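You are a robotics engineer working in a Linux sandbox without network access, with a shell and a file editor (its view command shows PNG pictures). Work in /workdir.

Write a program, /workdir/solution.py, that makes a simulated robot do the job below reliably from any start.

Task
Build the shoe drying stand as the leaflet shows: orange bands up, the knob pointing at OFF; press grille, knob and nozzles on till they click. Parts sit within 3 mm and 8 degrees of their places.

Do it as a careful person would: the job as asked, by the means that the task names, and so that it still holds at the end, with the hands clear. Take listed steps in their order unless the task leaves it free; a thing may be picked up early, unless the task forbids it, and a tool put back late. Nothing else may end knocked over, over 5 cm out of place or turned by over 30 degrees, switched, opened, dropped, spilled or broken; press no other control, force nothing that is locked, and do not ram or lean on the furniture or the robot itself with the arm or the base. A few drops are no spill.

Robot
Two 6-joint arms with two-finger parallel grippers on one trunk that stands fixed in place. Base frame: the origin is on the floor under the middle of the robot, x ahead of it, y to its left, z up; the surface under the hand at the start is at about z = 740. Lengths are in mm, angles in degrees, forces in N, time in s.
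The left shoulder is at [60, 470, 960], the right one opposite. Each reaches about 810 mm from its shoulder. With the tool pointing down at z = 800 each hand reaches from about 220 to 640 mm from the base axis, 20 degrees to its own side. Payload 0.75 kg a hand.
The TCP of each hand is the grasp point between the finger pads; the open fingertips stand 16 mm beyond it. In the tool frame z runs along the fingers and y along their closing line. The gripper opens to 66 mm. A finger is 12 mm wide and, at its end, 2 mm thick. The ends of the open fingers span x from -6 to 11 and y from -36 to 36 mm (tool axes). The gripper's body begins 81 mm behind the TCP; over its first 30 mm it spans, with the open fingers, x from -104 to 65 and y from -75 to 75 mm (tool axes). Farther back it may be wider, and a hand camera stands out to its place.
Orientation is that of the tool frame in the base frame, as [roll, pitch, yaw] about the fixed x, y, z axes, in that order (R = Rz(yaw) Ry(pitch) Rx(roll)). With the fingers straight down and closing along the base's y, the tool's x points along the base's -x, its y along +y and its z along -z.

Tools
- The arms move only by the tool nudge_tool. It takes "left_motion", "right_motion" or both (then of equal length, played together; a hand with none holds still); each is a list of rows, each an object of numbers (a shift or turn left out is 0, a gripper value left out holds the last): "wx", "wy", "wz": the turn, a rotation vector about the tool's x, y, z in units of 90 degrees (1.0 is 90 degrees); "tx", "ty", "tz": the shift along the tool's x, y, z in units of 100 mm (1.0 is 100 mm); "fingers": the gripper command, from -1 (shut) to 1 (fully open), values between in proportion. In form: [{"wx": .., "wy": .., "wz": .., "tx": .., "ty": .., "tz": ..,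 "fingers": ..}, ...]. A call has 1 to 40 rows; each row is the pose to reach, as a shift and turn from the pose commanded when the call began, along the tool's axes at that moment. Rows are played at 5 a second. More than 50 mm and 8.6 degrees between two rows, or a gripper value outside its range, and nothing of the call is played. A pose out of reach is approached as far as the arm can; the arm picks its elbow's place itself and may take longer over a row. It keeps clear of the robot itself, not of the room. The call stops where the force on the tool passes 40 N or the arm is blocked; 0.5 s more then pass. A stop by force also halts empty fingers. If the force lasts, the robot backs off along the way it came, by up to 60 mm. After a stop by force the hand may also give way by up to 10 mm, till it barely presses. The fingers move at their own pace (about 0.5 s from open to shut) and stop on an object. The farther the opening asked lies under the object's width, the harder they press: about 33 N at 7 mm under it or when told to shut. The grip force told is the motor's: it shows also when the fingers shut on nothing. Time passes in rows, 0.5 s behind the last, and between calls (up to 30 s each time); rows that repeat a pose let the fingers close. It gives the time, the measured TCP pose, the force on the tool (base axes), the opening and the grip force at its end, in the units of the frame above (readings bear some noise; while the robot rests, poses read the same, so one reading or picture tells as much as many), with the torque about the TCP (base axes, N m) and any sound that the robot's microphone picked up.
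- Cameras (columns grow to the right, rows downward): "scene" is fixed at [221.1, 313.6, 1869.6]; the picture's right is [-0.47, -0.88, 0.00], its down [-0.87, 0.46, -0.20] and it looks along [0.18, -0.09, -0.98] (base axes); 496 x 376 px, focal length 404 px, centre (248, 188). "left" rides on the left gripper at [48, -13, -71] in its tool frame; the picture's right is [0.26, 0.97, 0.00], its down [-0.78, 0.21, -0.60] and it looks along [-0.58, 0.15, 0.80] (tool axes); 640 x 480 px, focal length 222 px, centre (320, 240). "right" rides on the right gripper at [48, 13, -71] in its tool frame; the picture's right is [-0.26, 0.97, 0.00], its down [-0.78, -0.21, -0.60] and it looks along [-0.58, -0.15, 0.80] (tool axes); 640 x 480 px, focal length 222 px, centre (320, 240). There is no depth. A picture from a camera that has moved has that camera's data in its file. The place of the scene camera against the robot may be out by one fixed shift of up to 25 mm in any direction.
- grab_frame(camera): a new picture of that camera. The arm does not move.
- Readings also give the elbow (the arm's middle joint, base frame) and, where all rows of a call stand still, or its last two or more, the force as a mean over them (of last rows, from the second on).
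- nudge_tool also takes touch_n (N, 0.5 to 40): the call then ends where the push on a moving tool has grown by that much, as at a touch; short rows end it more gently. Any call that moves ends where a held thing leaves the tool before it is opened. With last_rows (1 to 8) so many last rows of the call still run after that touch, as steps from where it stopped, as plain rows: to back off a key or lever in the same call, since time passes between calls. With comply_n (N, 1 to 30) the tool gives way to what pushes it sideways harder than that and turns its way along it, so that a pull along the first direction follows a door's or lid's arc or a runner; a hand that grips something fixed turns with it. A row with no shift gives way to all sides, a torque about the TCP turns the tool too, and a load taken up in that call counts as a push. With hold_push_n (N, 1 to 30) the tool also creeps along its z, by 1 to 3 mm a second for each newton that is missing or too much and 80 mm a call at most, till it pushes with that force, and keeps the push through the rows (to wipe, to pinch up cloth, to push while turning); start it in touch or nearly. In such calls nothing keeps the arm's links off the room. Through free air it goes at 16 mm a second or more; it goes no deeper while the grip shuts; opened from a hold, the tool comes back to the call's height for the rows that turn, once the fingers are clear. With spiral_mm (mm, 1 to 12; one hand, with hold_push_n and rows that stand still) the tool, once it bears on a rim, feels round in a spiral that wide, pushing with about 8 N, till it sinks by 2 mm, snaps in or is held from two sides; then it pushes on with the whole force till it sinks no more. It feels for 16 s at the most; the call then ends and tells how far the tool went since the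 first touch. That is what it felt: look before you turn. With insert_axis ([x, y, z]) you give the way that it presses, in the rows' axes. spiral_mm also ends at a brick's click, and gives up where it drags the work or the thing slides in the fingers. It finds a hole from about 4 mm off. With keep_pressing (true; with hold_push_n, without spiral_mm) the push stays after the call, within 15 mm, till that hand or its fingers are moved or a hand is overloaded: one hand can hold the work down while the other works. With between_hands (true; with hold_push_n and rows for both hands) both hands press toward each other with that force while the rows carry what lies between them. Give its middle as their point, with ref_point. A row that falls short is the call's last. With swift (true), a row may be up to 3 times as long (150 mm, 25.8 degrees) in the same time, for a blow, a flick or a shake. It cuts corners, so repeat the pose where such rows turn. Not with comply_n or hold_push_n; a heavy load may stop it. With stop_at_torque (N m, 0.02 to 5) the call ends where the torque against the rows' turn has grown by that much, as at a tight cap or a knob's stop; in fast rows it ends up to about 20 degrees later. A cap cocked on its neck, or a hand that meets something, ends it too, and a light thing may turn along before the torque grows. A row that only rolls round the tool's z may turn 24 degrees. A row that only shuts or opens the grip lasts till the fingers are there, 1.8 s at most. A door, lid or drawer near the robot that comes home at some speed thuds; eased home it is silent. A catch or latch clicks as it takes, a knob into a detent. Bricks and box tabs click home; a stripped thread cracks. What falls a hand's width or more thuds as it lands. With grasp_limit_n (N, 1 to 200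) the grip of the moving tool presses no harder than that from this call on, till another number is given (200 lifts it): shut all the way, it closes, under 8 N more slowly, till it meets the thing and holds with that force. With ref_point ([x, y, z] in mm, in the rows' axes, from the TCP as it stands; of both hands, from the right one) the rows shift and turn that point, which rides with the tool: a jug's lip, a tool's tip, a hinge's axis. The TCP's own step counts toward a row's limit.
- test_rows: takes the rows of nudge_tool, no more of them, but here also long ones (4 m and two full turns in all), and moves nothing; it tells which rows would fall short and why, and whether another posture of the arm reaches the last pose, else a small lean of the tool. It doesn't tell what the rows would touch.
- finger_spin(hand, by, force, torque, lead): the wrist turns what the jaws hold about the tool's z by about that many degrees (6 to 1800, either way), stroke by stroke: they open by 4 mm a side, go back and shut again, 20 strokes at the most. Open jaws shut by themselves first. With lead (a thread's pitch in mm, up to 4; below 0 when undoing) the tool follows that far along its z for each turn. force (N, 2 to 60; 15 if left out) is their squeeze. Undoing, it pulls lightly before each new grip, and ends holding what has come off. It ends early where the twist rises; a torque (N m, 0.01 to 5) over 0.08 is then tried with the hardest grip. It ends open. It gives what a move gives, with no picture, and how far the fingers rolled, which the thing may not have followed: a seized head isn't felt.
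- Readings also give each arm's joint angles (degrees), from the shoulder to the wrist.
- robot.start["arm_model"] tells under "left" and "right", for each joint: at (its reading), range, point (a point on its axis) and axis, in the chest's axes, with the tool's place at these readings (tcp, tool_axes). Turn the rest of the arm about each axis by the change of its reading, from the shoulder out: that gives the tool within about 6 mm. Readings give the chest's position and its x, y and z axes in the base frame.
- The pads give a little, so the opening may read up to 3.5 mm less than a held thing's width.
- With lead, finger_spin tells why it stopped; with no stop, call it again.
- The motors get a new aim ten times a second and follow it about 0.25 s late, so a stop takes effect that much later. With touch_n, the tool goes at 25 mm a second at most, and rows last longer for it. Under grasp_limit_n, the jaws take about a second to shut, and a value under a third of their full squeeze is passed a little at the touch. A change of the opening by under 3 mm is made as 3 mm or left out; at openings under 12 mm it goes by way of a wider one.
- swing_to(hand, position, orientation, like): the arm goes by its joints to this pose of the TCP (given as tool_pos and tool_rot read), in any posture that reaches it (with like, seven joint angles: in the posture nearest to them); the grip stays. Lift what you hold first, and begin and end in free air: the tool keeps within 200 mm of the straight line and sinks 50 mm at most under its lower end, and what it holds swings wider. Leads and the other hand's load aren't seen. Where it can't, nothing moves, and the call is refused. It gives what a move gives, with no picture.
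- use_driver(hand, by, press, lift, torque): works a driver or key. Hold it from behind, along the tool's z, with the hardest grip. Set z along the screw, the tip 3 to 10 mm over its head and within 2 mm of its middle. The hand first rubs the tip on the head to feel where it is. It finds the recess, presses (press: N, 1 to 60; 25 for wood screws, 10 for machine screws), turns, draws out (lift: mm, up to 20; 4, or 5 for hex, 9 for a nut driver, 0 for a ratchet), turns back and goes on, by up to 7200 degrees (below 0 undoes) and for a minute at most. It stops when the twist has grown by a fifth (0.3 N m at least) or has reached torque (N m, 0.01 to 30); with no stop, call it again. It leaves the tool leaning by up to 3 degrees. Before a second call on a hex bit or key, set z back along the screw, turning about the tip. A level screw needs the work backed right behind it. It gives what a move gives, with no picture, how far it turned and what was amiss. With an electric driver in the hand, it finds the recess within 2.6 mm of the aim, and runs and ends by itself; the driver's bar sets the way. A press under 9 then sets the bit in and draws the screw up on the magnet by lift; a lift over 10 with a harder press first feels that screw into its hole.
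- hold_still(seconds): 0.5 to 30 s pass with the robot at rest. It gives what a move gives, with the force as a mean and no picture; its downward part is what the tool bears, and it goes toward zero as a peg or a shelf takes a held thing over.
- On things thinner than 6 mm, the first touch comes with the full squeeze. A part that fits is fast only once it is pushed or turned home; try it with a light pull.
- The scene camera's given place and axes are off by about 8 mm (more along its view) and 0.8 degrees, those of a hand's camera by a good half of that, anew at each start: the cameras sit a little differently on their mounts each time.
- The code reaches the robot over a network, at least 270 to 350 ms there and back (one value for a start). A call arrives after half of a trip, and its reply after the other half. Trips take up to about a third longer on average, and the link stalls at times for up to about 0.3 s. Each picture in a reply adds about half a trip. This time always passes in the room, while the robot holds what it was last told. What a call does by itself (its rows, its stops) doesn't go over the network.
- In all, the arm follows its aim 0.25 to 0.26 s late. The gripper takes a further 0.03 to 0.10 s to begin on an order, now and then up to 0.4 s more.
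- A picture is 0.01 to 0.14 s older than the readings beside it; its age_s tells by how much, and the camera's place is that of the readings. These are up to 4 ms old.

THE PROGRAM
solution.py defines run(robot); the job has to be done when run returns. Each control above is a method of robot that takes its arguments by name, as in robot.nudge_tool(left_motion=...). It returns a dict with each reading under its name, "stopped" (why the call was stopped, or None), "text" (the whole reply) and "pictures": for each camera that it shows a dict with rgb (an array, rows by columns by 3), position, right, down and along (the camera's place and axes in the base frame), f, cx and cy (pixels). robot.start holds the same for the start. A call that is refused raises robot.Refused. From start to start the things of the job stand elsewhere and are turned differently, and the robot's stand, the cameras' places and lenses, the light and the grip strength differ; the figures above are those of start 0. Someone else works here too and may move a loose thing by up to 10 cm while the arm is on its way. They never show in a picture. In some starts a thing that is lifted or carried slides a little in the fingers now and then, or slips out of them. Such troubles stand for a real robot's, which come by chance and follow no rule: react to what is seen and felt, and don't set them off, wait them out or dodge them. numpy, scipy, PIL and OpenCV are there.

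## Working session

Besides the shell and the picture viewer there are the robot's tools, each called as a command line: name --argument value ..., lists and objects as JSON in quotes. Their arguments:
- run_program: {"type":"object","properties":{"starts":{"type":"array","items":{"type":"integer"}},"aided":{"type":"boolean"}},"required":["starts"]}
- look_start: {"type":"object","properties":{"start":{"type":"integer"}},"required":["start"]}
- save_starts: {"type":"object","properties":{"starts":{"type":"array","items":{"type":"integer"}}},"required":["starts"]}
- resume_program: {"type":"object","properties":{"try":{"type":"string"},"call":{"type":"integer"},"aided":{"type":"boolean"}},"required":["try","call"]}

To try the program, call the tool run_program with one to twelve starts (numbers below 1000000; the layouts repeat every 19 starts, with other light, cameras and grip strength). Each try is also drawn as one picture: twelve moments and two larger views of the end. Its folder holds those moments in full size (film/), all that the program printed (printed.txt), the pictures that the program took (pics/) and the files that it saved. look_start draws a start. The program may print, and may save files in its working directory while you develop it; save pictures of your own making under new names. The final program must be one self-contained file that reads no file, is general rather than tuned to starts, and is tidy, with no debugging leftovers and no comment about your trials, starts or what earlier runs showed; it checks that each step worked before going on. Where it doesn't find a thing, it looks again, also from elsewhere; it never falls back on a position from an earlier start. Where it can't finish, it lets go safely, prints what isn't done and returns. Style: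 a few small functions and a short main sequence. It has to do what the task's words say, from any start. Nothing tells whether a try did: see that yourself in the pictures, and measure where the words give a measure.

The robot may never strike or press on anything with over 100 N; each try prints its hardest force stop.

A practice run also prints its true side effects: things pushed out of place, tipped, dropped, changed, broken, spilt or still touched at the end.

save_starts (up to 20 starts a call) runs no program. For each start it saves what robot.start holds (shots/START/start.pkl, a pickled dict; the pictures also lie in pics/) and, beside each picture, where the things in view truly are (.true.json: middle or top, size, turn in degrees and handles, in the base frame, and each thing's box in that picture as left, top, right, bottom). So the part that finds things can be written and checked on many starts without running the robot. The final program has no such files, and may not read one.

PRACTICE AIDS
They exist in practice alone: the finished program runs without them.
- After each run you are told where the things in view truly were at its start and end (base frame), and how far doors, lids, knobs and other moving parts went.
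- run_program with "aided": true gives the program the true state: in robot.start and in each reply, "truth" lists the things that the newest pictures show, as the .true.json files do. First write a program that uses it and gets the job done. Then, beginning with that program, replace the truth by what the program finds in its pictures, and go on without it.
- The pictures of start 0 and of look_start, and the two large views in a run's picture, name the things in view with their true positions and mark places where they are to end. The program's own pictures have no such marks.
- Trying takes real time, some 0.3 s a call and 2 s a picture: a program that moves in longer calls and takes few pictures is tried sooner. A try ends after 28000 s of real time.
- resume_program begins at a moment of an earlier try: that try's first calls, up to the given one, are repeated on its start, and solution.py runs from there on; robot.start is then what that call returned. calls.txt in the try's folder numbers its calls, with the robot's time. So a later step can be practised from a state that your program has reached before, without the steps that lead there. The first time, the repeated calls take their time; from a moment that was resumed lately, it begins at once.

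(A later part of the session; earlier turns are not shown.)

```bash
cd /workdir && cat src/i_work.py
```

```text
# ---------------------------------------------------------------- the work

class Hook(NamedTuple):
    """How a part is led in. Tilted, it comes down off centre and is swept back at a height over the mouth, so that
    its low edge catches the rim. Start and sweep count toward the low side. From the depth on it is in."""
    tilt: float
    start: float
    sweep: float
    height: float
    depth: float = 3.2


HOOKS = {FILTER: Hook(9, -4, 2.5, 0), GRILLE: Hook(12, 5, -3, 1), KNOB: Hook(20, 5.5, -3.5, -1.3),
         CUP: Hook(10, 4, -2.5, -0.3), SHORT_TUBE: Hook(10, 4, -2.5, -0.3), LONG_TUBE: Hook(10, 4, -2.5, -0.3),
         CEDAR: Hook(10, -3.5, 2.5, 0), NOZZLE: Hook(12.5, 6, -7, 0.2, 2.3)}
ASIDES = (0, 0, 0, 1.3, -1.3, -2.4, 2.4, 0)
# The parts that click, and how far over home they begin to resist.
SNUG = {GRILLE: 1.5, KNOB: 1, NOZZLE: 6}


class Builder:
    """What the arms do on the table."""

    def __init__(self, robot):
        self.arms, self.table, self.rounds = [Arm(robot, side) for side in REST], None, 0
        self.moved = []  # the things that were moved out of the way, once for each time
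        self.origin = None  # the poses of the held part and of the tool at the pick, till the part is in its seat
        self.presses, self.felt_home = 0, False  # of the part at the seat that is being filled

    @property
    def clicked(self):
        return sum(arm.snaps for arm in self.arms) > 0

    def obstacles(self, arm):
        return self.table.things(arm.held) if self.table else []

    def travel(self, arm, tool, **more):
        load = carry(arm.grip, arm.held.kind.corners) if arm.held else None
        arm.follow(route(arm.model, arm.tool, tool, arm.gap if arm.held else OPEN, self.obstacles(arm), load), **more)

    def rest(self, arm):
        if math.dist(arm.tool[:3, 3], REST[arm.side][:3, 3]) > 80:
            self.travel(arm, REST[arm.side])

    def look_around(self):
        """Takes pictures of the whole table, from other places in each round."""
        views, aside = [], carry(spin(140 * self.rounds), np.array([35 * (self.rounds > 0), 0, 0]))
        self.rounds += 1
        for arm, other in (self.arms, self.arms[::-1]):
            self.rest(other)
            for *place, heading, lean, roll in OUTLOOKS[arm.side]:
                tools = np.array([shifted(pointing(heading, lean, roll), place + aside + UP * lift) for lift in range(0, 160, 20)])
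                with suppress(Trouble):
                    self.travel(arm, tools[np.argmax(hand_clearance(tools, OPEN, self.obstacles(arm)) > 30)], fingers=1.0)
                    views.append(arm.look())
        return views

    def survey(self):
        for arm in self.arms[::-1]:
            arm.swing(REST[arm.side])
        views = self.look_around()
        self.table = Table(views)
        for _ in range(2):
            if any(map(self.table.missing, PLAINEST_FIRST)):
                views += self.look_around()
                self.table.search_all(views)

    def choose(self, seat):
        """The part for a seat: one that is on it already, else the one that leaves the shortest ways."""
        table = self.table
        if table.stale or table.missing(seat.kind):
            table.take_stock(self.look_around(), seat)
        parts = table.parts(seat.kind)
        if not parts:
            raise Trouble(f"no {seat.kind.name} is in sight")
        ways = [[math.dist(table.seat_pose(other)[:2, 3], part.middle[:2]) ** 2 for part in parts] for other in table.open_seats(seat.kind)]
        return table.at_seat(seat) or parts[linear_sum_assignment(ways)[1][0]]

    def next_move(self, part, seat, spots, direct=True):
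        move = plan(self.arms, part, self.table.seat_pose(seat, 8), self.table.things(part), spots, direct)
        note("=====", part.kind.name, move.arm.side, move.final, move.cost, angle(-(part.pose @ move.grasp)[:3, 2], UP), angle(-(move.goal @ move.grasp)[:3, 2], UP))
        if not np.isfinite(move.cost):
            raise Trouble(f"no grasp of the {part.kind.name} leads to its place")
        move.arm.failures += [part.pose @ move.grasp, move.goal @ move.grasp]
        return move

    def lose(self, part, why):
        self.table.loose.remove(part)
        self.table.blanks.append(part.middle)
        raise Trouble(f"the {part.kind.name} {why}")

    def pick(self, move):
        arm, part, kind = move.arm, move.part, move.part.kind
        self.rest(self.arms[arm is self.arms[0]])
        self.travel(arm, drawn_back(part.pose @ move.grasp, HOVER), fingers=gripper_value(opening(kind)))
        for height in (25, 0):
            view, turns = arm.look(), kind is KNOB or abs(part.pose[2, 2]) < 0.9
            part.put(part.pose, (0, 0, 10 * turns, 5, 5, 0))
            score = fit_closely([view], part, (6, 4, 2), self.table.things())
            note("refit", part.error[2:5], score)
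            rival = settle([view], kind, [part.pose], self.table.things(part))[0] if score < FOUND else 0
            if score < max(0.1, rival - 0.15) or np.linalg.norm(part.error[2:5]) > 10:
                self.lose(part, "is not where it was")
            arm.glide(drawn_back(part.pose @ move.grasp, height), speed=0.3 + height / 100)
            arm.home_in(drawn_back(part.pose @ move.grasp, height), 1.7 + height / 15, 3)
        miss = (arm.tool - part.pose @ move.grasp)[:3, 3]
        arm.set_fingers(0)
        note("closed", miss, arm.gap)
        if not arm.pinches(kind):
            self.lose(part, "was missed by the fingers")
        grip = inverse(arm.tool) @ part.pose
        arm.held, arm.grip, self.origin = part, shifted(grip, (0, -carry(grip, kind.middle)[1], 0)), (part.pose, arm.tool)

    def measure_grip(self, arm):
        """Finds how the part sits between the fingers, also if it has slid; gives the picture."""
        view, part, things = arm.look(), arm.held, self.obstacles(arm)
        if not arm.pinches(part.kind):
            raise Trouble(f"the {part.kind.name} has slipped")
        best, slides = (-1, arm.grip), (0, 6, *np.arange(-6, -7 - part.kind.height / 4, -7))
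        for slide, pivot in product(slides, (0, -12, 12, -25, 25)):
            part.put(shifted(arm.tool @ pose(turn=(0, pivot, 0)) @ arm.grip, UP * slide),
                     (1.5, 5, 1.5 + 3 * (part.kind is KNOB), 3, 1.5, 3), arm.tool)
            score = fit_closely([view], part, (10, 7, 5, 3, 2), things) - 0.08 * bool(slide or pivot) - 0.002 * abs(slide)
            best = max(best, (score, inverse(arm.tool) @ part.pose), key=lambda pair: pair[0])
            if score > 0.75:
                break
        change = best[1] @ inverse(arm.grip)
        note("in hand", turn_of(change), change[:3, 3], best[0], slide, pivot)
        arm.grip = best[1]
        part.put(arm.tool @ arm.grip)
        return view

    def carry_to(self, arm, tool):
        """Travels with the held part and measures it anew; gives the picture, or None if it has swung in the fingers."""
        axis = arm.grip[:3, 2]
        self.travel(arm, tool)
        view = self.measure_grip(arm)
        return view if angle(axis, arm.grip[:3, 2]) < 6 else None

    def let_go(self, arm, kind):
        """Opens the fingers round a part, rises and gives a picture of it."""
        arm.held = None
        arm.set_fingers(opening(kind))
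        arm.glide(drawn_back(arm.tool, HOVER), speed=1)
        return arm.look()

    def put_down(self, arm, where):
        part = arm.held
        for _ in range(3):
            where = best_turn(arm, where, self.obstacles(arm))
            if self.carry_to(arm, shifted(where @ inverse(arm.grip), UP * 30)):
                break
        arm.glide(shifted(where @ inverse(arm.grip), -UP), speed=0.25)
        part.put(shifted(where, (arm.tool @ arm.grip - where)[:3, 3] * (1, 1, 0)))
        view = self.let_go(arm, part.kind)
        score, rested = settle([view], part.kind, [part.pose], self.table.things(part))
        note("rests", rested.middle - part.middle, score)
        if score > FOUND:
            part.put(rested.pose)

    def set_aside(self, part, thing, distance):
        """Moves a part to a spot at this distance from the thing, at the least."""
        table = self.table
        seat = min(table.open_seats(part.kind), key=lambda seat: table.off_seat(part, seat)[0])
        move = self.next_move(part, seat, table.spots[thing.distance(table.spots + 20 * UP) > distance], direct=False)
        self.pick(move)
        self.put_down(move.arm, move.goal)
        del move.arm.failures[-2:]

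    def slide_base(self, goal):
        """Draws the base along the table by an inner spigot, which is as big as a cedar insert."""
        stand, handles = self.table.stand, [pose((*place, DECK)) for place in SPIGOTS[1:3]]
        costs = np.array([sum(hold_costs(self.arms, CEDAR, place.pose @ handle, [place, *self.table.things(stand)])
                              for place in (stand, goal)) for handle in handles])
        handle, side, *index = np.unravel_index(costs.argmin(), costs.shape)
        if np.isinf(costs.min()):
            raise Trouble("the base cannot be slid")
        arm, grasp = self.arms[side], handles[handle] @ grasps(CEDAR)[tuple(index)]
        note("slide", arm.side, costs.min(), angle(-grasp[:3, 2], UP))
        self.rest(self.arms[1 - side])
        self.travel(arm, drawn_back(stand.pose @ grasp, HOVER), fingers=gripper_value(opening(CEDAR)))
        self.table.stale = True
        for place in (stand, goal):
            arm.glide(place.pose @ grasp, speed=0.2)
            arm.home_in(place.pose @ grasp, 2, 3)
            arm.set_fingers(0)
        note("slid", (arm.tool - goal.pose @ grasp)[:3, 3], arm.gap)
        stand.put(goal.pose)
        self.let_go(arm, CEDAR)

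    def make_room(self, part):
        """Moves one thing that shuts in this part, or the base if it shuts in any; tells whether there was such a thing."""
        table, goal = self.table, None
        if self.moved.count(table.stand) < 2 and not any(seat.kind in TUBES for seat in table.seated):
            goal = better_stand(self.arms, table.stand, table.stand_home, table.leaflet, [other for other in table.loose if other.pose[2, 3] < TABLE + 35])
        if goal:
            things = [*touching(goal, table.loose), table.stand]
        else:
            things = blockers(self.arms, part, table.things(*table.loose), [other for other in table.loose if other is not part])
        for thing in things:
            if self.moved.count(thing) < 2:
                self.moved.append(thing)
                if thing is table.stand:
                    self.slide_base(goal)
                else:
                    self.set_aside(thing, goal or part, 45 if goal else 130)
                return True
        return False

    def hook_pose(self, arm, seat, turn, way, aside, height, along=0.0, share=1.0):
        """The tool's pose that holds the part at a height over the mouth, off centre, with a share of its tilt."""
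        foot, across = self.table.seat_pose(seat, seat.mouth - seat.home + height) @ turn, np.cross(UP, way)
        return nudged(foot, np.r_[share * HOOKS[seat.kind].tilt * across, along * way + aside * across]) @ inverse(arm.grip)

    def tilt_way(self, arm, seat, turn):
        """The way to tilt the part: toward or from the shoulder, where the arm is stiff, if there is room for that."""
        inward, swings = (arm.model.shoulder - self.table.seat_pose(seat))[:3, 3] * (1, 1, 0), np.arange(-180, 180, 20)
        ways = [carry(spin(swing), inward / np.linalg.norm(inward)) for swing in swings]
        tools = np.array([self.hook_pose(arm, seat, turn, way, 0, -3, share=share) for share in (1, 0) for way in ways])
        room = hand_clearance(tools, arm.gap, self.obstacles(arm)).reshape(2, -1).min(0)
        costs = strain(arm.model.joints_for(tools)).reshape(2, -1).max(0) + np.where(room > -1.5, np.maximum(6 - room, 0), np.inf)
        best = np.argmin(costs + 4 * np.sin(np.radians(swings)) ** 2)
        note("tilt", swings[best], costs[best], room[best])
        if np.isinf(costs[best]):
            raise Trouble(f"the {seat.kind.name} is held badly")
        return ways[best]

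    def lead_in(self, arm, seat, turn):
        """Hooks the tilted part over the rim of its seat and rights it, each time a little aside, till it is in."""
        def foot():  # dev
            d = (arm.tool @ arm.grip - self.table.seat_pose(seat, seat.mouth - seat.home))[:3, 3]  # dev
            return np.array([d @ way, d @ np.cross(UP, way), d[2]]).round(1)  # dev
        (_, start, sweep, _, depth), felt = HOOKS[seat.kind], 0
        for count, aside in enumerate(ASIDES):
            above = self.table.seat_pose(seat, 8)
            if seat.kind is not KNOB:
                turn = inverse(above) @ best_turn(arm, above @ turn, self.obstacles(arm))
            way, height = self.tilt_way(arm, seat, turn), HOOKS[seat.kind].height + count % 2 * np.clip(felt, -2, 0)
            at = partial(self.hook_pose, arm, seat, turn, way, aside)
            if not (view := self.carry_to(arm, at(26))):
                continue
            self.table.refit_stand([view], seat)
            arm.glide(at(20, 0.3 * start), at(10, 0.3 * start), at(6, start), speed=0.25)
            a = foot()  # dev
            arm.glide(at(height + 0.5, start), at(height, sweep), speed=0.1)
            b = foot()  # dev
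            arm.glide(at(height - 2.8, 0.8 * sweep, 0.7), at(-6, 0.4 * sweep, 0.1), at(-7, 0, 0), speed=0.2)
            note("HOOK", seat.kind.name, aside, a, b, foot(), "IN" if foot()[2] < -depth else "FAIL")
            felt = (arm.tool @ arm.grip)[2, 3] - TABLE - seat.mouth
            if felt < -depth:
                return
            arm.glide(shifted(arm.tool, UP * 14), speed=0.4)
        self.table.stale = True
        raise Trouble(f"the {seat.kind.name} does not go in")

    def turn_to_off(self, arm, seat):
        """Turns the knob on its shaft till it is seen to point at OFF."""
        for _ in range(4):
            self.measure_grip(arm)
            miss = turn_of(self.table.seat_pose(seat) @ inverse(arm.held.pose))[2]
            note("knob off by", miss)
            if abs(miss) < 1.5:
                break
            arm.glide(nudged(arm.held.pose, np.r_[0, 0, miss, 0, 0, 0]) @ inverse(arm.grip), speed=0.2)

    def push_home(self, arm, seat):
        """Presses harder and harder till the part clicks or is as low as it should be, or the fingers slide along it."""
        def proud():
            return (arm.tool @ arm.grip)[2, 3] - TABLE - seat.home

        with suppress(Trouble):
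            arm.glide(shifted(arm.tool, -UP * max(proud() - SNUG.get(seat.kind, 0), 0)), speed=0.2)
            note("down", proud())
            for force in (16, 22, 27, 32, 32) if seat.kind in SNUG else (5, 10, 16):
                if not self.clicked:
                    arm.press(force)
                    note("pressed", force, self.clicked, proud())
                if self.clicked or proud() < (-4 if seat.kind in SNUG else 2.3):
                    break
            if self.clicked and seat.kind is NOZZLE:
                arm.press(force - 2)  # it clicks a little before the end of its way
                note("after", proud())
        self.felt_home = proud() < 2.3

    def inspect(self, arm, part, seat):
        """Leaves a part on its seat, and believes only what a new picture shows of it."""
        view = self.let_go(arm, part.kind)
        self.table.loose.remove(part)
        self.table.find_on_seat([view], seat)

    def press_on_top(self, part, seat):
        """Presses a part that is on its seat with the tips of the nearly shut fingers, which cannot slide along it."""
        where = self.table.seat_pose(seat, SNUG[seat.kind] + 2)
        tools = np.array([shifted(pointing(heading, lean, roll), carry(where, 2 * seat.kind.middle)) @ pose((4 if roll else -8, 0, -16))
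                          for heading in TURNS for lean in LEANS[1:11] for roll in ROLLS])
        costs = tool_costs(self.arms, tools, 10, self.table.things(part))
        side, best = np.unravel_index(costs.argmin(), costs.shape)
        arm, tool = self.arms[side], tools[best]
        note("on top", arm.side, costs.min(), angle(-tool[:3, 2], UP))
        self.presses += 1
        if np.isfinite(costs.min()):
            self.rest(self.arms[1 - side])
            self.travel(arm, shifted(tool, UP * 40), fingers=gripper_value(10))
            arm.glide(shifted(tool, UP * 14), speed=0.3)
            arm.home_in(shifted(tool, UP * 14), 1.5, 3)
            arm.grip = inverse(tool) @ shifted(where, -2 * UP)
            self.push_home(arm, seat)
            arm.glide(shifted(arm.tool, UP * 15))
            self.inspect(arm, part, seat)

    def put_on(self, part, seat):
        """Brings a part to its seat, by way of other spots if need be, presses it home and looks at it."""
        for _ in range(6):
            move = self.next_move(part, seat, self.table.spots)
            self.pick(move)
            if move.final:
                break
            self.put_down(move.arm, move.goal)
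            del move.arm.failures[-2:]
        else:
            raise Trouble(f"the {part.kind.name} cannot be brought to its place")
        arm = move.arm
        if not self.table.on_seat(part, seat):
            self.presses, self.felt_home = 0, False
            self.lead_in(arm, seat, inverse(self.table.seat_pose(seat, 8)) @ move.goal)
        self.origin = None
        del arm.failures[-2:]
        if seat.kind is KNOB:
            self.turn_to_off(arm, seat)
        self.presses += 1
        self.push_home(arm, seat)
        part.put(arm.tool @ arm.grip)
        self.inspect(arm, part, seat)

    def sits_home(self, part, seat):
        """Seen from above, a part's height is vague; so the picture decides alone only where pressing has not."""
        aside, up, turn = self.table.off_seat(part, seat)
        if seat.kind is KNOB and turn > min(3 + 2 * self.presses, 8):
            return False
        if self.clicked if seat.kind in SNUG else self.felt_home:
            return aside < 6 and up < 11 and turn < 10
        return aside < 3.5 and up < 2.8 and turn < 7 and self.presses > 3 * (seat.kind in SNUG)

    def put_back(self, arm):
        """Puts the held part back where it was taken up, as it rested there or else as it sits in the hand."""
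        where, tool = self.origin
        for rights in (True, False, False):
            with suppress(Trouble):
                arm.glide(raised(arm.model, arm.tool, arm.tool[2, 3] + 30))
                if rights and where[2, 3] < TABLE + 35:
                    return self.put_down(arm, where)
                if not arm.held:
                    return
                lowest = carry(tool @ arm.grip, arm.held.kind.corners)[:, 2].min()
                self.travel(arm, shifted(tool, UP * (max(TABLE - lowest, 0) + 30)))
                return arm.glide(shifted(tool, UP * max(TABLE - lowest, 0)), speed=0.25)

    def free_hands(self):
        """After trouble: puts back what is still held, opens the hands and draws them up."""
        for arm in self.arms:
            if arm.held and arm.gap > 4 and self.origin:
                self.put_back(arm)
            if arm.held:
                self.table.loose.remove(arm.held)
                arm.held = None
            with suppress(Trouble):
                arm.set_fingers(max(arm.gap + 16, 50))
                arm.glide(raised(arm.model, arm.tool, min(arm.tool[2, 3] + 90, 1060)))
                if arm.stopped:
                    arm.swing(tool_reading(arm.reply, arm.side))

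    def mount(self, seat):
        """Goes on till a part is seen home on the seat."""
        table, self.presses, self.felt_home = self.table, 0, False
        for arm in self.arms:
            arm.snaps = 0
        for _ in range(12):
            try:
                part = self.choose(seat)
                if self.sits_home(part, seat):
                    table.loose.remove(part)
                    table.seated[seat] = Thing(seat.kind, table.seat_pose(seat))
                    return
                if seat.kind in SNUG and self.presses % 2 and not self.clicked and table.on_seat(part, seat):
                    self.press_on_top(part, seat)
                elif not self.make_room(part):
                    self.put_on(part, seat)
                if any(arm.stopped for arm in self.arms):
                    self.free_hands()
            except Trouble as trouble:
                note("TROUBLE", trouble)
                print(f"Trying again: {trouble}.")
                self.free_hands()
        raise Trouble(f"a {seat.kind.name} could not be fitted")


def run(robot):
    builder, done = Builder(robot), 0
    try:
        builder.survey()
        for seat in SEATS:
            builder.mount(seat)
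            done += 1
        print("The stand is built.")
    except Trouble as trouble:
        print(f"Stopped: {trouble}. Not fitted: {', '.join(seat.kind.name for seat in SEATS[done:])}.")
    for arm in builder.arms:
        with suppress(Trouble):
            builder.rest(arm)
```

```bash
cd /workdir && cat src/a_arm.py src/b_things.py src/f_hand.py | cut -c1-220
```

```text
"""Builds the shoe drying stand.

The arms first look the table over and calibrate themselves on what they see. Then each part is
picked, measured in the hand, led onto its seat, pressed home and checked in a new picture.
Lengths are in mm; poses are 4 x 4 matrices in the robot's base frame.
"""
import math
from contextlib import suppress
from copy import copy
from functools import cached_property, lru_cache, partial
from itertools import product
from typing import NamedTuple
from weakref import WeakSet

import cv2
import numpy as np
from scipy import ndimage
from scipy.optimize import linear_sum_assignment
from scipy.spatial import ConvexHull
from scipy.spatial.transform import Rotation

TABLE = 740.0
UP = np.array([0.0, 0.0, 1.0])


class Trouble(Exception):
    """A step did not work out."""


# ---------------------------------------------------------------- poses

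def pose(place=(0, 0, 0), turn=(0, 0, 0)):
    """The pose at a place, turned by a rotation vector in degrees."""
    matrix = np.eye(4)
    matrix[:3, :3] = cv2.Rodrigues(np.radians(np.array(turn, float)))[0]
    matrix[:3, 3] = place
    return matrix


def spin(degrees):
    return pose(turn=(0, 0, degrees))


def inverse(matrix):
    return np.linalg.inv(matrix)


def carry(matrix, points):
    return points @ matrix[:3, :3].T + matrix[:3, 3]


def turn_of(matrix):
    return Rotation.from_matrix(matrix[:3, :3]).as_rotvec(degrees=True)


def shifted(matrix, shift):
    return pose(shift) @ matrix


def nudged(matrix, step):
    """The pose turned about its own origin by step[:3] and shifted by step[3:], in base axes."""
    return pose(matrix[:3, 3] + step[3:], step[:3]) @ shifted(matrix, -matrix[:3, 3])


def twists(axes, origin):
    """The motions of turns about the axes through origin (per degree) and of shifts along them."""
    turns = np.radians(np.c_[axes.T, np.cross(origin, axes.T)])
    return np.r_[turns, np.c_[np.zeros((3, 3)), axes.T]]


def angle(first, second):
    return math.degrees(math.atan2(np.linalg.norm(np.cross(first, second)), first @ second))


def pointing(heading, lean, roll=0):
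    """A tool that points down, but for a lean toward the heading."""
    return spin(heading) @ pose(turn=(0, 180 - lean, 0)) @ spin(roll)


# ---------------------------------------------------------------- arm model

JOINT_AXES = np.eye(3)[[2, 1, 1, 0, 1, 0]]
LINKS = np.array([[0, 0, 0], [60, 0, 300], [0, 0, 0], [300, 0, 0], [0, 0, 0], [200, 0, 0]], float)
UPPER_ARM, FOREARM, HAND = math.hypot(60, 300), 300.0, 200.0
ELBOW_ZERO = np.array([0, 0, -90, 0, 0, 0])
FLANGE = pose(turn=(0, 90, 0))


def chain(shoulder, joints):
    """The frame of each joint, and last the tool's pose."""
    frames = [shoulder]
    for axis, link, degrees in zip(JOINT_AXES, LINKS, joints + ELBOW_ZERO):
        frames.append(frames[-1] @ pose(turn=axis * degrees) @ pose(link))
    return frames[:-1] + [frames[-1] @ FLANGE]


def solve_joints(shoulder, tools):
    """The joint angles that put the tool at each pose with the elbow up; nan where it is out of reach."""
    local = inverse(shoulder) @ tools
    x, y, z = np.moveaxis(local[..., :3, 3] - HAND * local[..., :3, 2], -1, 0)
    span = np.sqrt(x * x + y * y + z * z)
    span = np.where((span > 100) & (span < UPPER_ARM + FOREARM), span, np.nan)
    rise, heading = np.arcsin(z / span), np.arctan2(y, x)
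    upper = rise + np.arccos((UPPER_ARM ** 2 + span ** 2 - FOREARM ** 2) / (2 * UPPER_ARM * span))
    fore = np.arccos((FOREARM ** 2 + span ** 2 - UPPER_ARM ** 2) / (2 * FOREARM * span)) - rise
    along = np.stack([np.cos(heading) * np.cos(fore), np.sin(heading) * np.cos(fore), -np.sin(fore)], -1)
    across = np.stack([-np.sin(heading), np.cos(heading), 0 * heading], -1)
    wrist = np.stack([along, across, np.cross(along, across)], -2) @ local[..., :3, :3] @ FLANGE[:3, :3].T
    lift = np.pi / 2 - upper - math.atan2(60, 300)
    return np.degrees(np.stack([heading, lift, fore + np.pi / 2 - lift, np.arctan2(wrist[..., 1, 0], -wrist[..., 2, 0]),
                                np.arccos(np.clip(wrist[..., 0, 0], -1, 1)),
                                np.arctan2(wrist[..., 0, 1], wrist[..., 0, 2])], -1))


def tool_reading(reply, side):
    turn = Rotation.from_euler("xyz", reply[side + "_tool_rot"], degrees=True)
    return pose(reply[side + "_tool_pos"], turn.as_rotvec(degrees=True))


def camera_reading(picture):
    axes = np.array([picture["right"], picture["down"], picture["along"]], float).T
    return pose(picture["position"], Rotation.from_matrix(axes).as_rotvec(degrees=True))


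class ArmModel:
    """Where an arm truly is. Its errors, in its joints, its mount and its camera, are fitted to the pictures."""
    spread = np.array([1, 1, 1, 4, 4, 4, 0.4, 0.4, 0.1, 5, 5, 1, 0.4, 0.4, 0.4, 5, 5, 5])

    def __init__(self, start, side):
        self.shoulder = pose(np.add(start["chest position"], start["arm_model"][side]["point"][1]))
        self.bracket = inverse(tool_reading(start, side)) @ camera_reading(start["pictures"][side])
        self.ranges = (np.delete(start["arm_model"][side]["range"], 2, axis=0) + (0.2, -0.2)).T
        self.error, self.views = np.zeros(len(self.spread)), WeakSet()

    def correct(self, step):
        self.error = self.error + step
        for view in self.views:
            view.refresh()

    @property
    def mount(self):
        return nudged(self.shoulder, self.error[6:12])

    @property
    def lens(self):
        """The camera's true pose in the tool frame."""
        return nudged(self.bracket, self.error[12:])

    def frames(self, joints):
        return chain(self.mount, joints + self.error[:6])

    def joints_for(self, tools):
        """The joint readings at which the tool truly has these poses."""
        return solve_joints(self.mount, tools) - self.error[:6]

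    def frames_at(self, reading):
        return self.frames(solve_joints(self.shoulder, reading @ inverse(self.bracket)))

    def camera(self, reading):
        return self.frames_at(reading)[-1] @ self.lens

    def motions(self, reading):
        *frames, tool = self.frames_at(reading)
        axes = np.array([frame[:3, :3] @ axis for frame, axis in zip(frames, JOINT_AXES)])
        joints = np.radians(np.c_[axes, np.cross([frame[:3, 3] for frame in frames], axes)])
        return np.r_[joints, twists(np.eye(3), self.mount[:3, 3]), twists(tool[:3, :3], (tool @ self.lens)[:3, 3])]

# ---------------------------------------------------------------- things

# The edge of a patch is where this mix of red, green and blue drops.
CONTRAST = {"blue": (-1, 0, 1), "not blue": (1, 0, -1), "orange": (1, 0, -1), "yellow": (0.5, 0.5, -1),
            "red": (1, -1, 0), "not red": (0, 0.5, 0.5), "white": (0.6, 0.5, -0.1), "dark": (-0.3, -0.4, -0.3)}


def lathe(profile, middle=(0, 0), corners=32):
    """Points on the rings of a turned shape; the profile holds (radius, height) pairs."""
    around = np.linspace(0, 2 * np.pi, corners, endpoint=False)
    return np.array([(middle[0] + r * math.cos(a), middle[1] + r * math.sin(a), z)
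                     for r, z in profile for a in around])


def block(*sections):
    """Points on the edges of a shape with oblong sections (x from, x to, y from, y to, z)."""
    return np.array([point for x0, x1, y0, y1, z in sections for t in np.linspace(0, 1, 2 + int((x1 - x0) / 40))
                     for point in ((x0 + t * (x1 - x0), y0, z), (x0 + t * (x1 - x0), y1, z))], float)


def faces(points):
    return np.unique(ConvexHull(points).equations.round(3), axis=0)


class Kind:
    """A shape: convex patches of one colour each, the first few as marks to spot it by, and the convex solids that it fills."""

    def __init__(self, name, patches, solids, opaque=True, marks=1):
        self.name, self.patches, self.marks, self.opaque, self.colour = name, patches, patches[:marks], opaque, patches[0][1]
        self.solids = [faces(points) for points in solids]
        self.corners = np.concatenate(solids)
        self.radius = np.hypot(*self.corners[:, :2].T).max()
        self.height = self.corners[:, 2].max()
        self.middle = np.array([0, 0, self.height / 2])
        self.size = np.linalg.norm(self.corners - self.middle, axis=1).max()


def turned(name, colour, profile, *details, **more):
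    return Kind(name, [(lathe(profile), colour), *details], [lathe(profile, corners=16)], **more)


def tube(name, height):
    """A tube may be as grey as the table, so it is also spotted by its bore and its band, which counts double."""
    band, bore = (lathe([(16.3, height - 24.5), (16.3, height - 17)]), "orange"), (lathe([(12.8, height)]), "dark")
    return turned(name, "dark", [(15.6, 0), (15.6, height)], bore, band, band, marks=3)


FILTER = turned("filter", "yellow", [(17, 0), (18, 1), (18, 18), (17, 19)])
GRILLE = turned("grille", "dark", [(26, 0), (26, 22.3), (24.5, 23.8)])
KNOB = turned("knob", "red", [(13.6, 0), (13, 17.5), (12, 18.5)], (block((1.5, 13.5, -1.4, 1.4, 18.7)), "not red"))
CUP = turned("drip cup", "blue", [(24.5, 0), (28.2, 15)], (lathe([(13, 2)]), "not blue"), opaque=False)
SHORT_TUBE, LONG_TUBE = tube("short tube", 85), tube("long tube", 130)
CEDAR = turned("cedar insert", "orange", [(10.5, 0), (11.9, 1.5), (11.9, 28.5), (10.5, 30)])
NOZZLE = turned("nozzle", "white", [(20.5, 0), (20.7, 33), (18, 44), (13.2, 53.6), (7.1, 57), (3.1, 58)],
                (lathe([(16.5, 0)]), "dark"))
SLOT = np.array([(r, side, z) for r, z in ((20.6, 34.5), (18.4, 44.4), (14.2, 52)) for side in (-1, 1)])
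# A nozzle's twelve slots, for each turn that they may stand at.
SLOTS = [[(carry(spin(first + step), half), "dark") for step in range(0, 360, 30) for half in (SLOT[:4], SLOT[2:])]
         for first in range(0, 30, 2)]

DECK, SPIGOT_TOP = 45.5, 75.8
SPIGOTS, WELL, SHAFT = [(x, 32) for x in (-132, -44, 44, 132)], (-88, -40), (88, -40)
BOX = block((-162, 162, -67, 67, 0), (-170, 170, -75, 75, 8), (-170, 170, -75, 75, 41), (-165, 165, -70, 70, DECK))
POSTS = [lathe([(12.3, DECK), (12.3, 73), (11, SPIGOT_TOP)], middle, 20) for middle in SPIGOTS]
POSTS.append(lathe([(3, DECK), (3, 57.3), (2.3, 58)], SHAFT, 12))
STAND = Kind("base", [(BOX, "white"), (lathe([(18.4, 54)], WELL), "dark"), *((post, "dark") for post in POSTS)],
             [BOX, *POSTS, lathe([(22.3, DECK), (22.3, 54)], WELL, 12)])
EASEL = block((-210, 210, 0, 190, 0), (-210, 210, 74, 170, 129), (-210, 210, 148, 150, 258))
PLATFORM = [block((-100, 185, -640, 640, -100), (-100, 185, -640, 640, 120)),
            *(lathe([(90, 0), (90, 250)], (60, y), 8) for y in (-470, 470))]
ROBOT = Kind("robot", [(PLATFORM[0], "dark")], PLATFORM, opaque=False)
LEAFLET = Kind("leaflet", [(EASEL, "white")], [EASEL])


class Thing:
    def __init__(self, kind, where):
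        self.kind, self.patches = kind, kind.patches
        self.put(where)

    def put(self, where, spread=(0, 0, 20, 20, 20, 0), anchor=None):
        """Sets the pose, and how far a fit may turn and shift it about the anchor."""
        self.anchor = pose(carry(where, self.kind.middle)) if anchor is None else anchor
        self.local = inverse(self.anchor) @ where
        self.pose, self.spread, self.error = where, np.maximum(spread, 1e-3), np.zeros(6)

    def correct(self, step):
        self.error = self.error + step
        self.pose = self.anchor @ pose(self.error[3:], self.error[:3]) @ self.local

    def motions(self):
        return twists(self.anchor[:3, :3], carry(self.anchor, self.error[3:]))

    @property
    def middle(self):
        return carry(self.pose, self.kind.middle)

    @property
    def any_shade(self):
        """Whether what lies behind it may be lighter as well as darker: off the table, or on a nozzle's shady side."""
        return self.kind is NOZZLE or self.pose[2, 3] > TABLE + 35

    def distance(self, points):
        """How far the points lie outside the thing, at the least."""
        local = (points - self.pose[:3, 3]) @ self.pose[:3, :3]
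        return np.min([(local @ solid[:, :3].T + solid[:, 3]).max(-1) for solid in self.kind.solids], axis=0)

    def hides(self, points, eye):
        """Whether the thing lies between each point and the eye."""
        rays, hidden = eye - points, np.zeros(len(points), bool)
        near = np.linalg.norm(np.cross(rays, self.middle - eye), axis=1) < self.kind.size * np.linalg.norm(rays, axis=1)
        if self.kind.opaque and near.any():
            starts, rays = (points[near] - self.pose[:3, 3]) @ self.pose[:3, :3], rays[near] @ self.pose[:3, :3]
            for solid in self.kind.solids:
                rates = rays @ solid[:, :3].T + 1e-9
                crossings = -(starts @ solid[:, :3].T + solid[:, 3] + 0.6) / rates
                enters = np.where(rates < 0, crossings, 0).max(1, initial=0)
                hidden[near] |= enters < np.where(rates > 0, crossings, 1).min(1, initial=1)
        return hidden

# ---------------------------------------------------------------- moving an arm

OPEN = 66
STIFFNESS = np.array([1.2, 5.9, 5.0, 1.0, 1.3, 0.3])  # N m for a degree
REST = {"left": shifted(pointing(35, 0), (320, 660, 1060)), "right": shifted(pointing(0, 0), (330, -470, 1060))}


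def numbers(values):
    return [float(value) for value in values]


def row_for(step, **more):
    """The row of nudge_tool for a step in the tool frame."""
    return dict(zip(("wx", "wy", "wz", "tx", "ty", "tz"), numbers([*turn_of(step) / 90, *step[:3, 3] / 100])), **more)


def gripper_value(gap):
    return float(np.clip(gap / 33 - 1, -1, 1))


class Arm:
    """One arm. Its soft joints are commanded ahead of their goals by their sag and their friction."""

    def __init__(self, robot, side):
        self.robot, self.side, self.model = robot, side, ArmModel(robot.start, side)
        self.reply, self.command, self.slack = robot.start, None, np.zeros(6)
        self.held, self.grip, self.snaps, self.stopped, self.failures = None, None, 0, False, []

    @property
    def joints(self):
        return solve_joints(self.model.shoulder, tool_reading(self.reply, self.side))

    @property
    def tool(self):
        return self.model.frames(self.joints)[-1]

    @property
    def gap(self):
        return self.reply[self.side + "_finger_gap"]

    def pinches(self, kind):
        return abs(self.gap + 2.2 - 2 * kind.radius) < 3.5

    def call(self, control, **arguments):
        try:
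            reply = control(**arguments)
        except self.robot.Refused as refusal:
            raise Trouble(f"the robot refused: {refusal}")
        heard = str(reply.get("heard"))
        self.snaps += heard.count("snap") - heard.count("pop")  # a catch snaps shut and pops open
        return reply

    def look(self):
        return View(self.call(self.robot.grab_frame, camera=self.side)["pictures"][self.side], self.model, self.gap)

    def nudge(self, rows):
        self.reply = self.call(self.robot.nudge_tool, **{self.side + "_motion": rows})
        if why := self.reply["stopped"] or "out of reach" in self.reply["text"] and "out of reach":
            self.command, self.stopped = tool_reading(self.reply, self.side), True
            raise Trouble(f"the {self.side} arm was stopped: {why}")

    def swing(self, tool):
        """Goes by the joints to a pose as the readings give it, so that the command is known; for free air only."""
        turn = Rotation.from_matrix(tool[:3, :3]).as_euler("xyz", degrees=True)
        self.reply = self.call(self.robot.swing_to, hand=self.side, position=numbers(tool[:3, 3]), orientation=numbers(turn))
        self.command, self.slack, self.stopped = tool, np.zeros(6), False

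    def servo(self, joints):
        """The sag and the friction of each joint in this posture, in degrees."""
        _, _, elbow, _, wrist, _, tool = (frame[:3, 3] - self.model.shoulder[:3, 3] for frame in chain(self.model.shoulder, joints))
        outward = spin(joints[0])[:3, 0]
        load = (0.96 * elbow + 0.9 * wrist + 0.5 * tool) @ outward * 0.0098
        return np.array([0, 0.18 - 0.15 * load, -0.44, 0, -0.04, 0]), np.array([0.15, 0.58 + 0.03 * load, 0.42, 0.26, 0.22, 0.24])

    def play(self, aims, **more):
        """Commands these joint angles, one row each."""
        ends = [self.command, *(chain(self.model.shoulder, joints)[-1] for joints in np.clip(aims, *self.model.ranges))]
        tools = [tool for leg in zip(ends, ends[1:]) for tool in between(*leg, 48, 8.3)[1:]]
        for first in range(0, len(tools), 40):
            self.nudge([row_for(inverse(self.command) @ tool, **more) for tool in tools[first:first + 40]])
            self.command = tools[first:first + 40][-1]

    def follow(self, path, speed=1.0, **more):
        """Moves along a path of joint angles, easing in and out."""
        tools = np.array([chain(self.model.shoulder, joints)[-1] for joints in path])
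        lengths = [max(math.dist(a[:3, 3], b[:3, 3]) / 32, np.linalg.norm(turn_of(inverse(a) @ b)) / 6.5) / speed + 1e-6
                   for a, b in zip(tools, tools[1:])]
        ends = np.r_[0, np.cumsum(np.maximum(lengths, abs(np.diff(path, axis=0)).max(1) / 9))]
        steps = [0.5]
        while sum(steps) < ends[-1]:
            count = len(steps) + 1
            steps = [min(1, 0.3 * (i + 1), 0.2 * (count - i)) for i in range(count)]
        goals = np.array([np.interp(np.r_[0, np.cumsum(steps)] * ends[-1] / sum(steps), ends, column) for column in path.T]).T
        aims = []
        for before, goal in zip(goals, goals[1:]):
            sag, friction = self.servo(goal)
            self.slack = np.clip(self.slack + np.clip((goal - before) / 0.08, -1.2, 1.2), -1, 1)
            aims.append(goal + sag + self.slack * friction)
        self.play(aims, **more)

    def glide(self, *tools, speed=0.5, **more):
        """Moves straight from pose to pose."""
        path = np.concatenate([straight(self.model, *leg) for leg in zip((self.tool, *tools), tools)])
        if np.isnan(path).any():
            raise Trouble("out of reach")
        self.follow(path, speed, **more)

    def home_in(self, tool, tolerance, tries):
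        """Corrects what the joints fell short or ran over."""
        goal = self.model.joints_for(tool)
        for _ in range(tries):
            if math.dist(tool[:3, 3], self.tool[:3, 3]) < tolerance:
                break
            short = goal - self.joints
            short *= abs(short) > (0.04, 0.06, 0.08, 0.25, 0.2, 0.5)
            slack = np.where(short, np.sign(short), self.slack)
            aim = solve_joints(self.model.shoulder, self.command) + short + 0.85 * (slack - self.slack) * self.servo(goal)[1]
            self.slack = slack
            self.play([aim, aim])

    def press(self, force):
        """Pushes straight down with this force and lets up again."""
        joints, (sag, friction) = self.joints, self.servo(self.joints)
        *frames, tool = self.model.frames(joints)
        levers = np.array([np.cross(tool[:3, 3] - frame[:3, 3], frame[:3, :3] @ axis)[2] / 1000
                           for frame, axis in zip(frames, JOINT_AXES)])
        push = force * levers / STIFFNESS + friction * np.clip(levers / 0.1, -1, 1)
        self.play([joints + sag + share * push for share in (0.3, 0.5, 0.7, 0.85, 1, 1, 1, 1)])
        self.play([self.joints + sag + share * push for share in (0.6, 0.3, 0)])
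        self.slack = np.zeros(6)

    def set_fingers(self, gap):
        self.nudge([{"fingers": gripper_value(gap)}])
```

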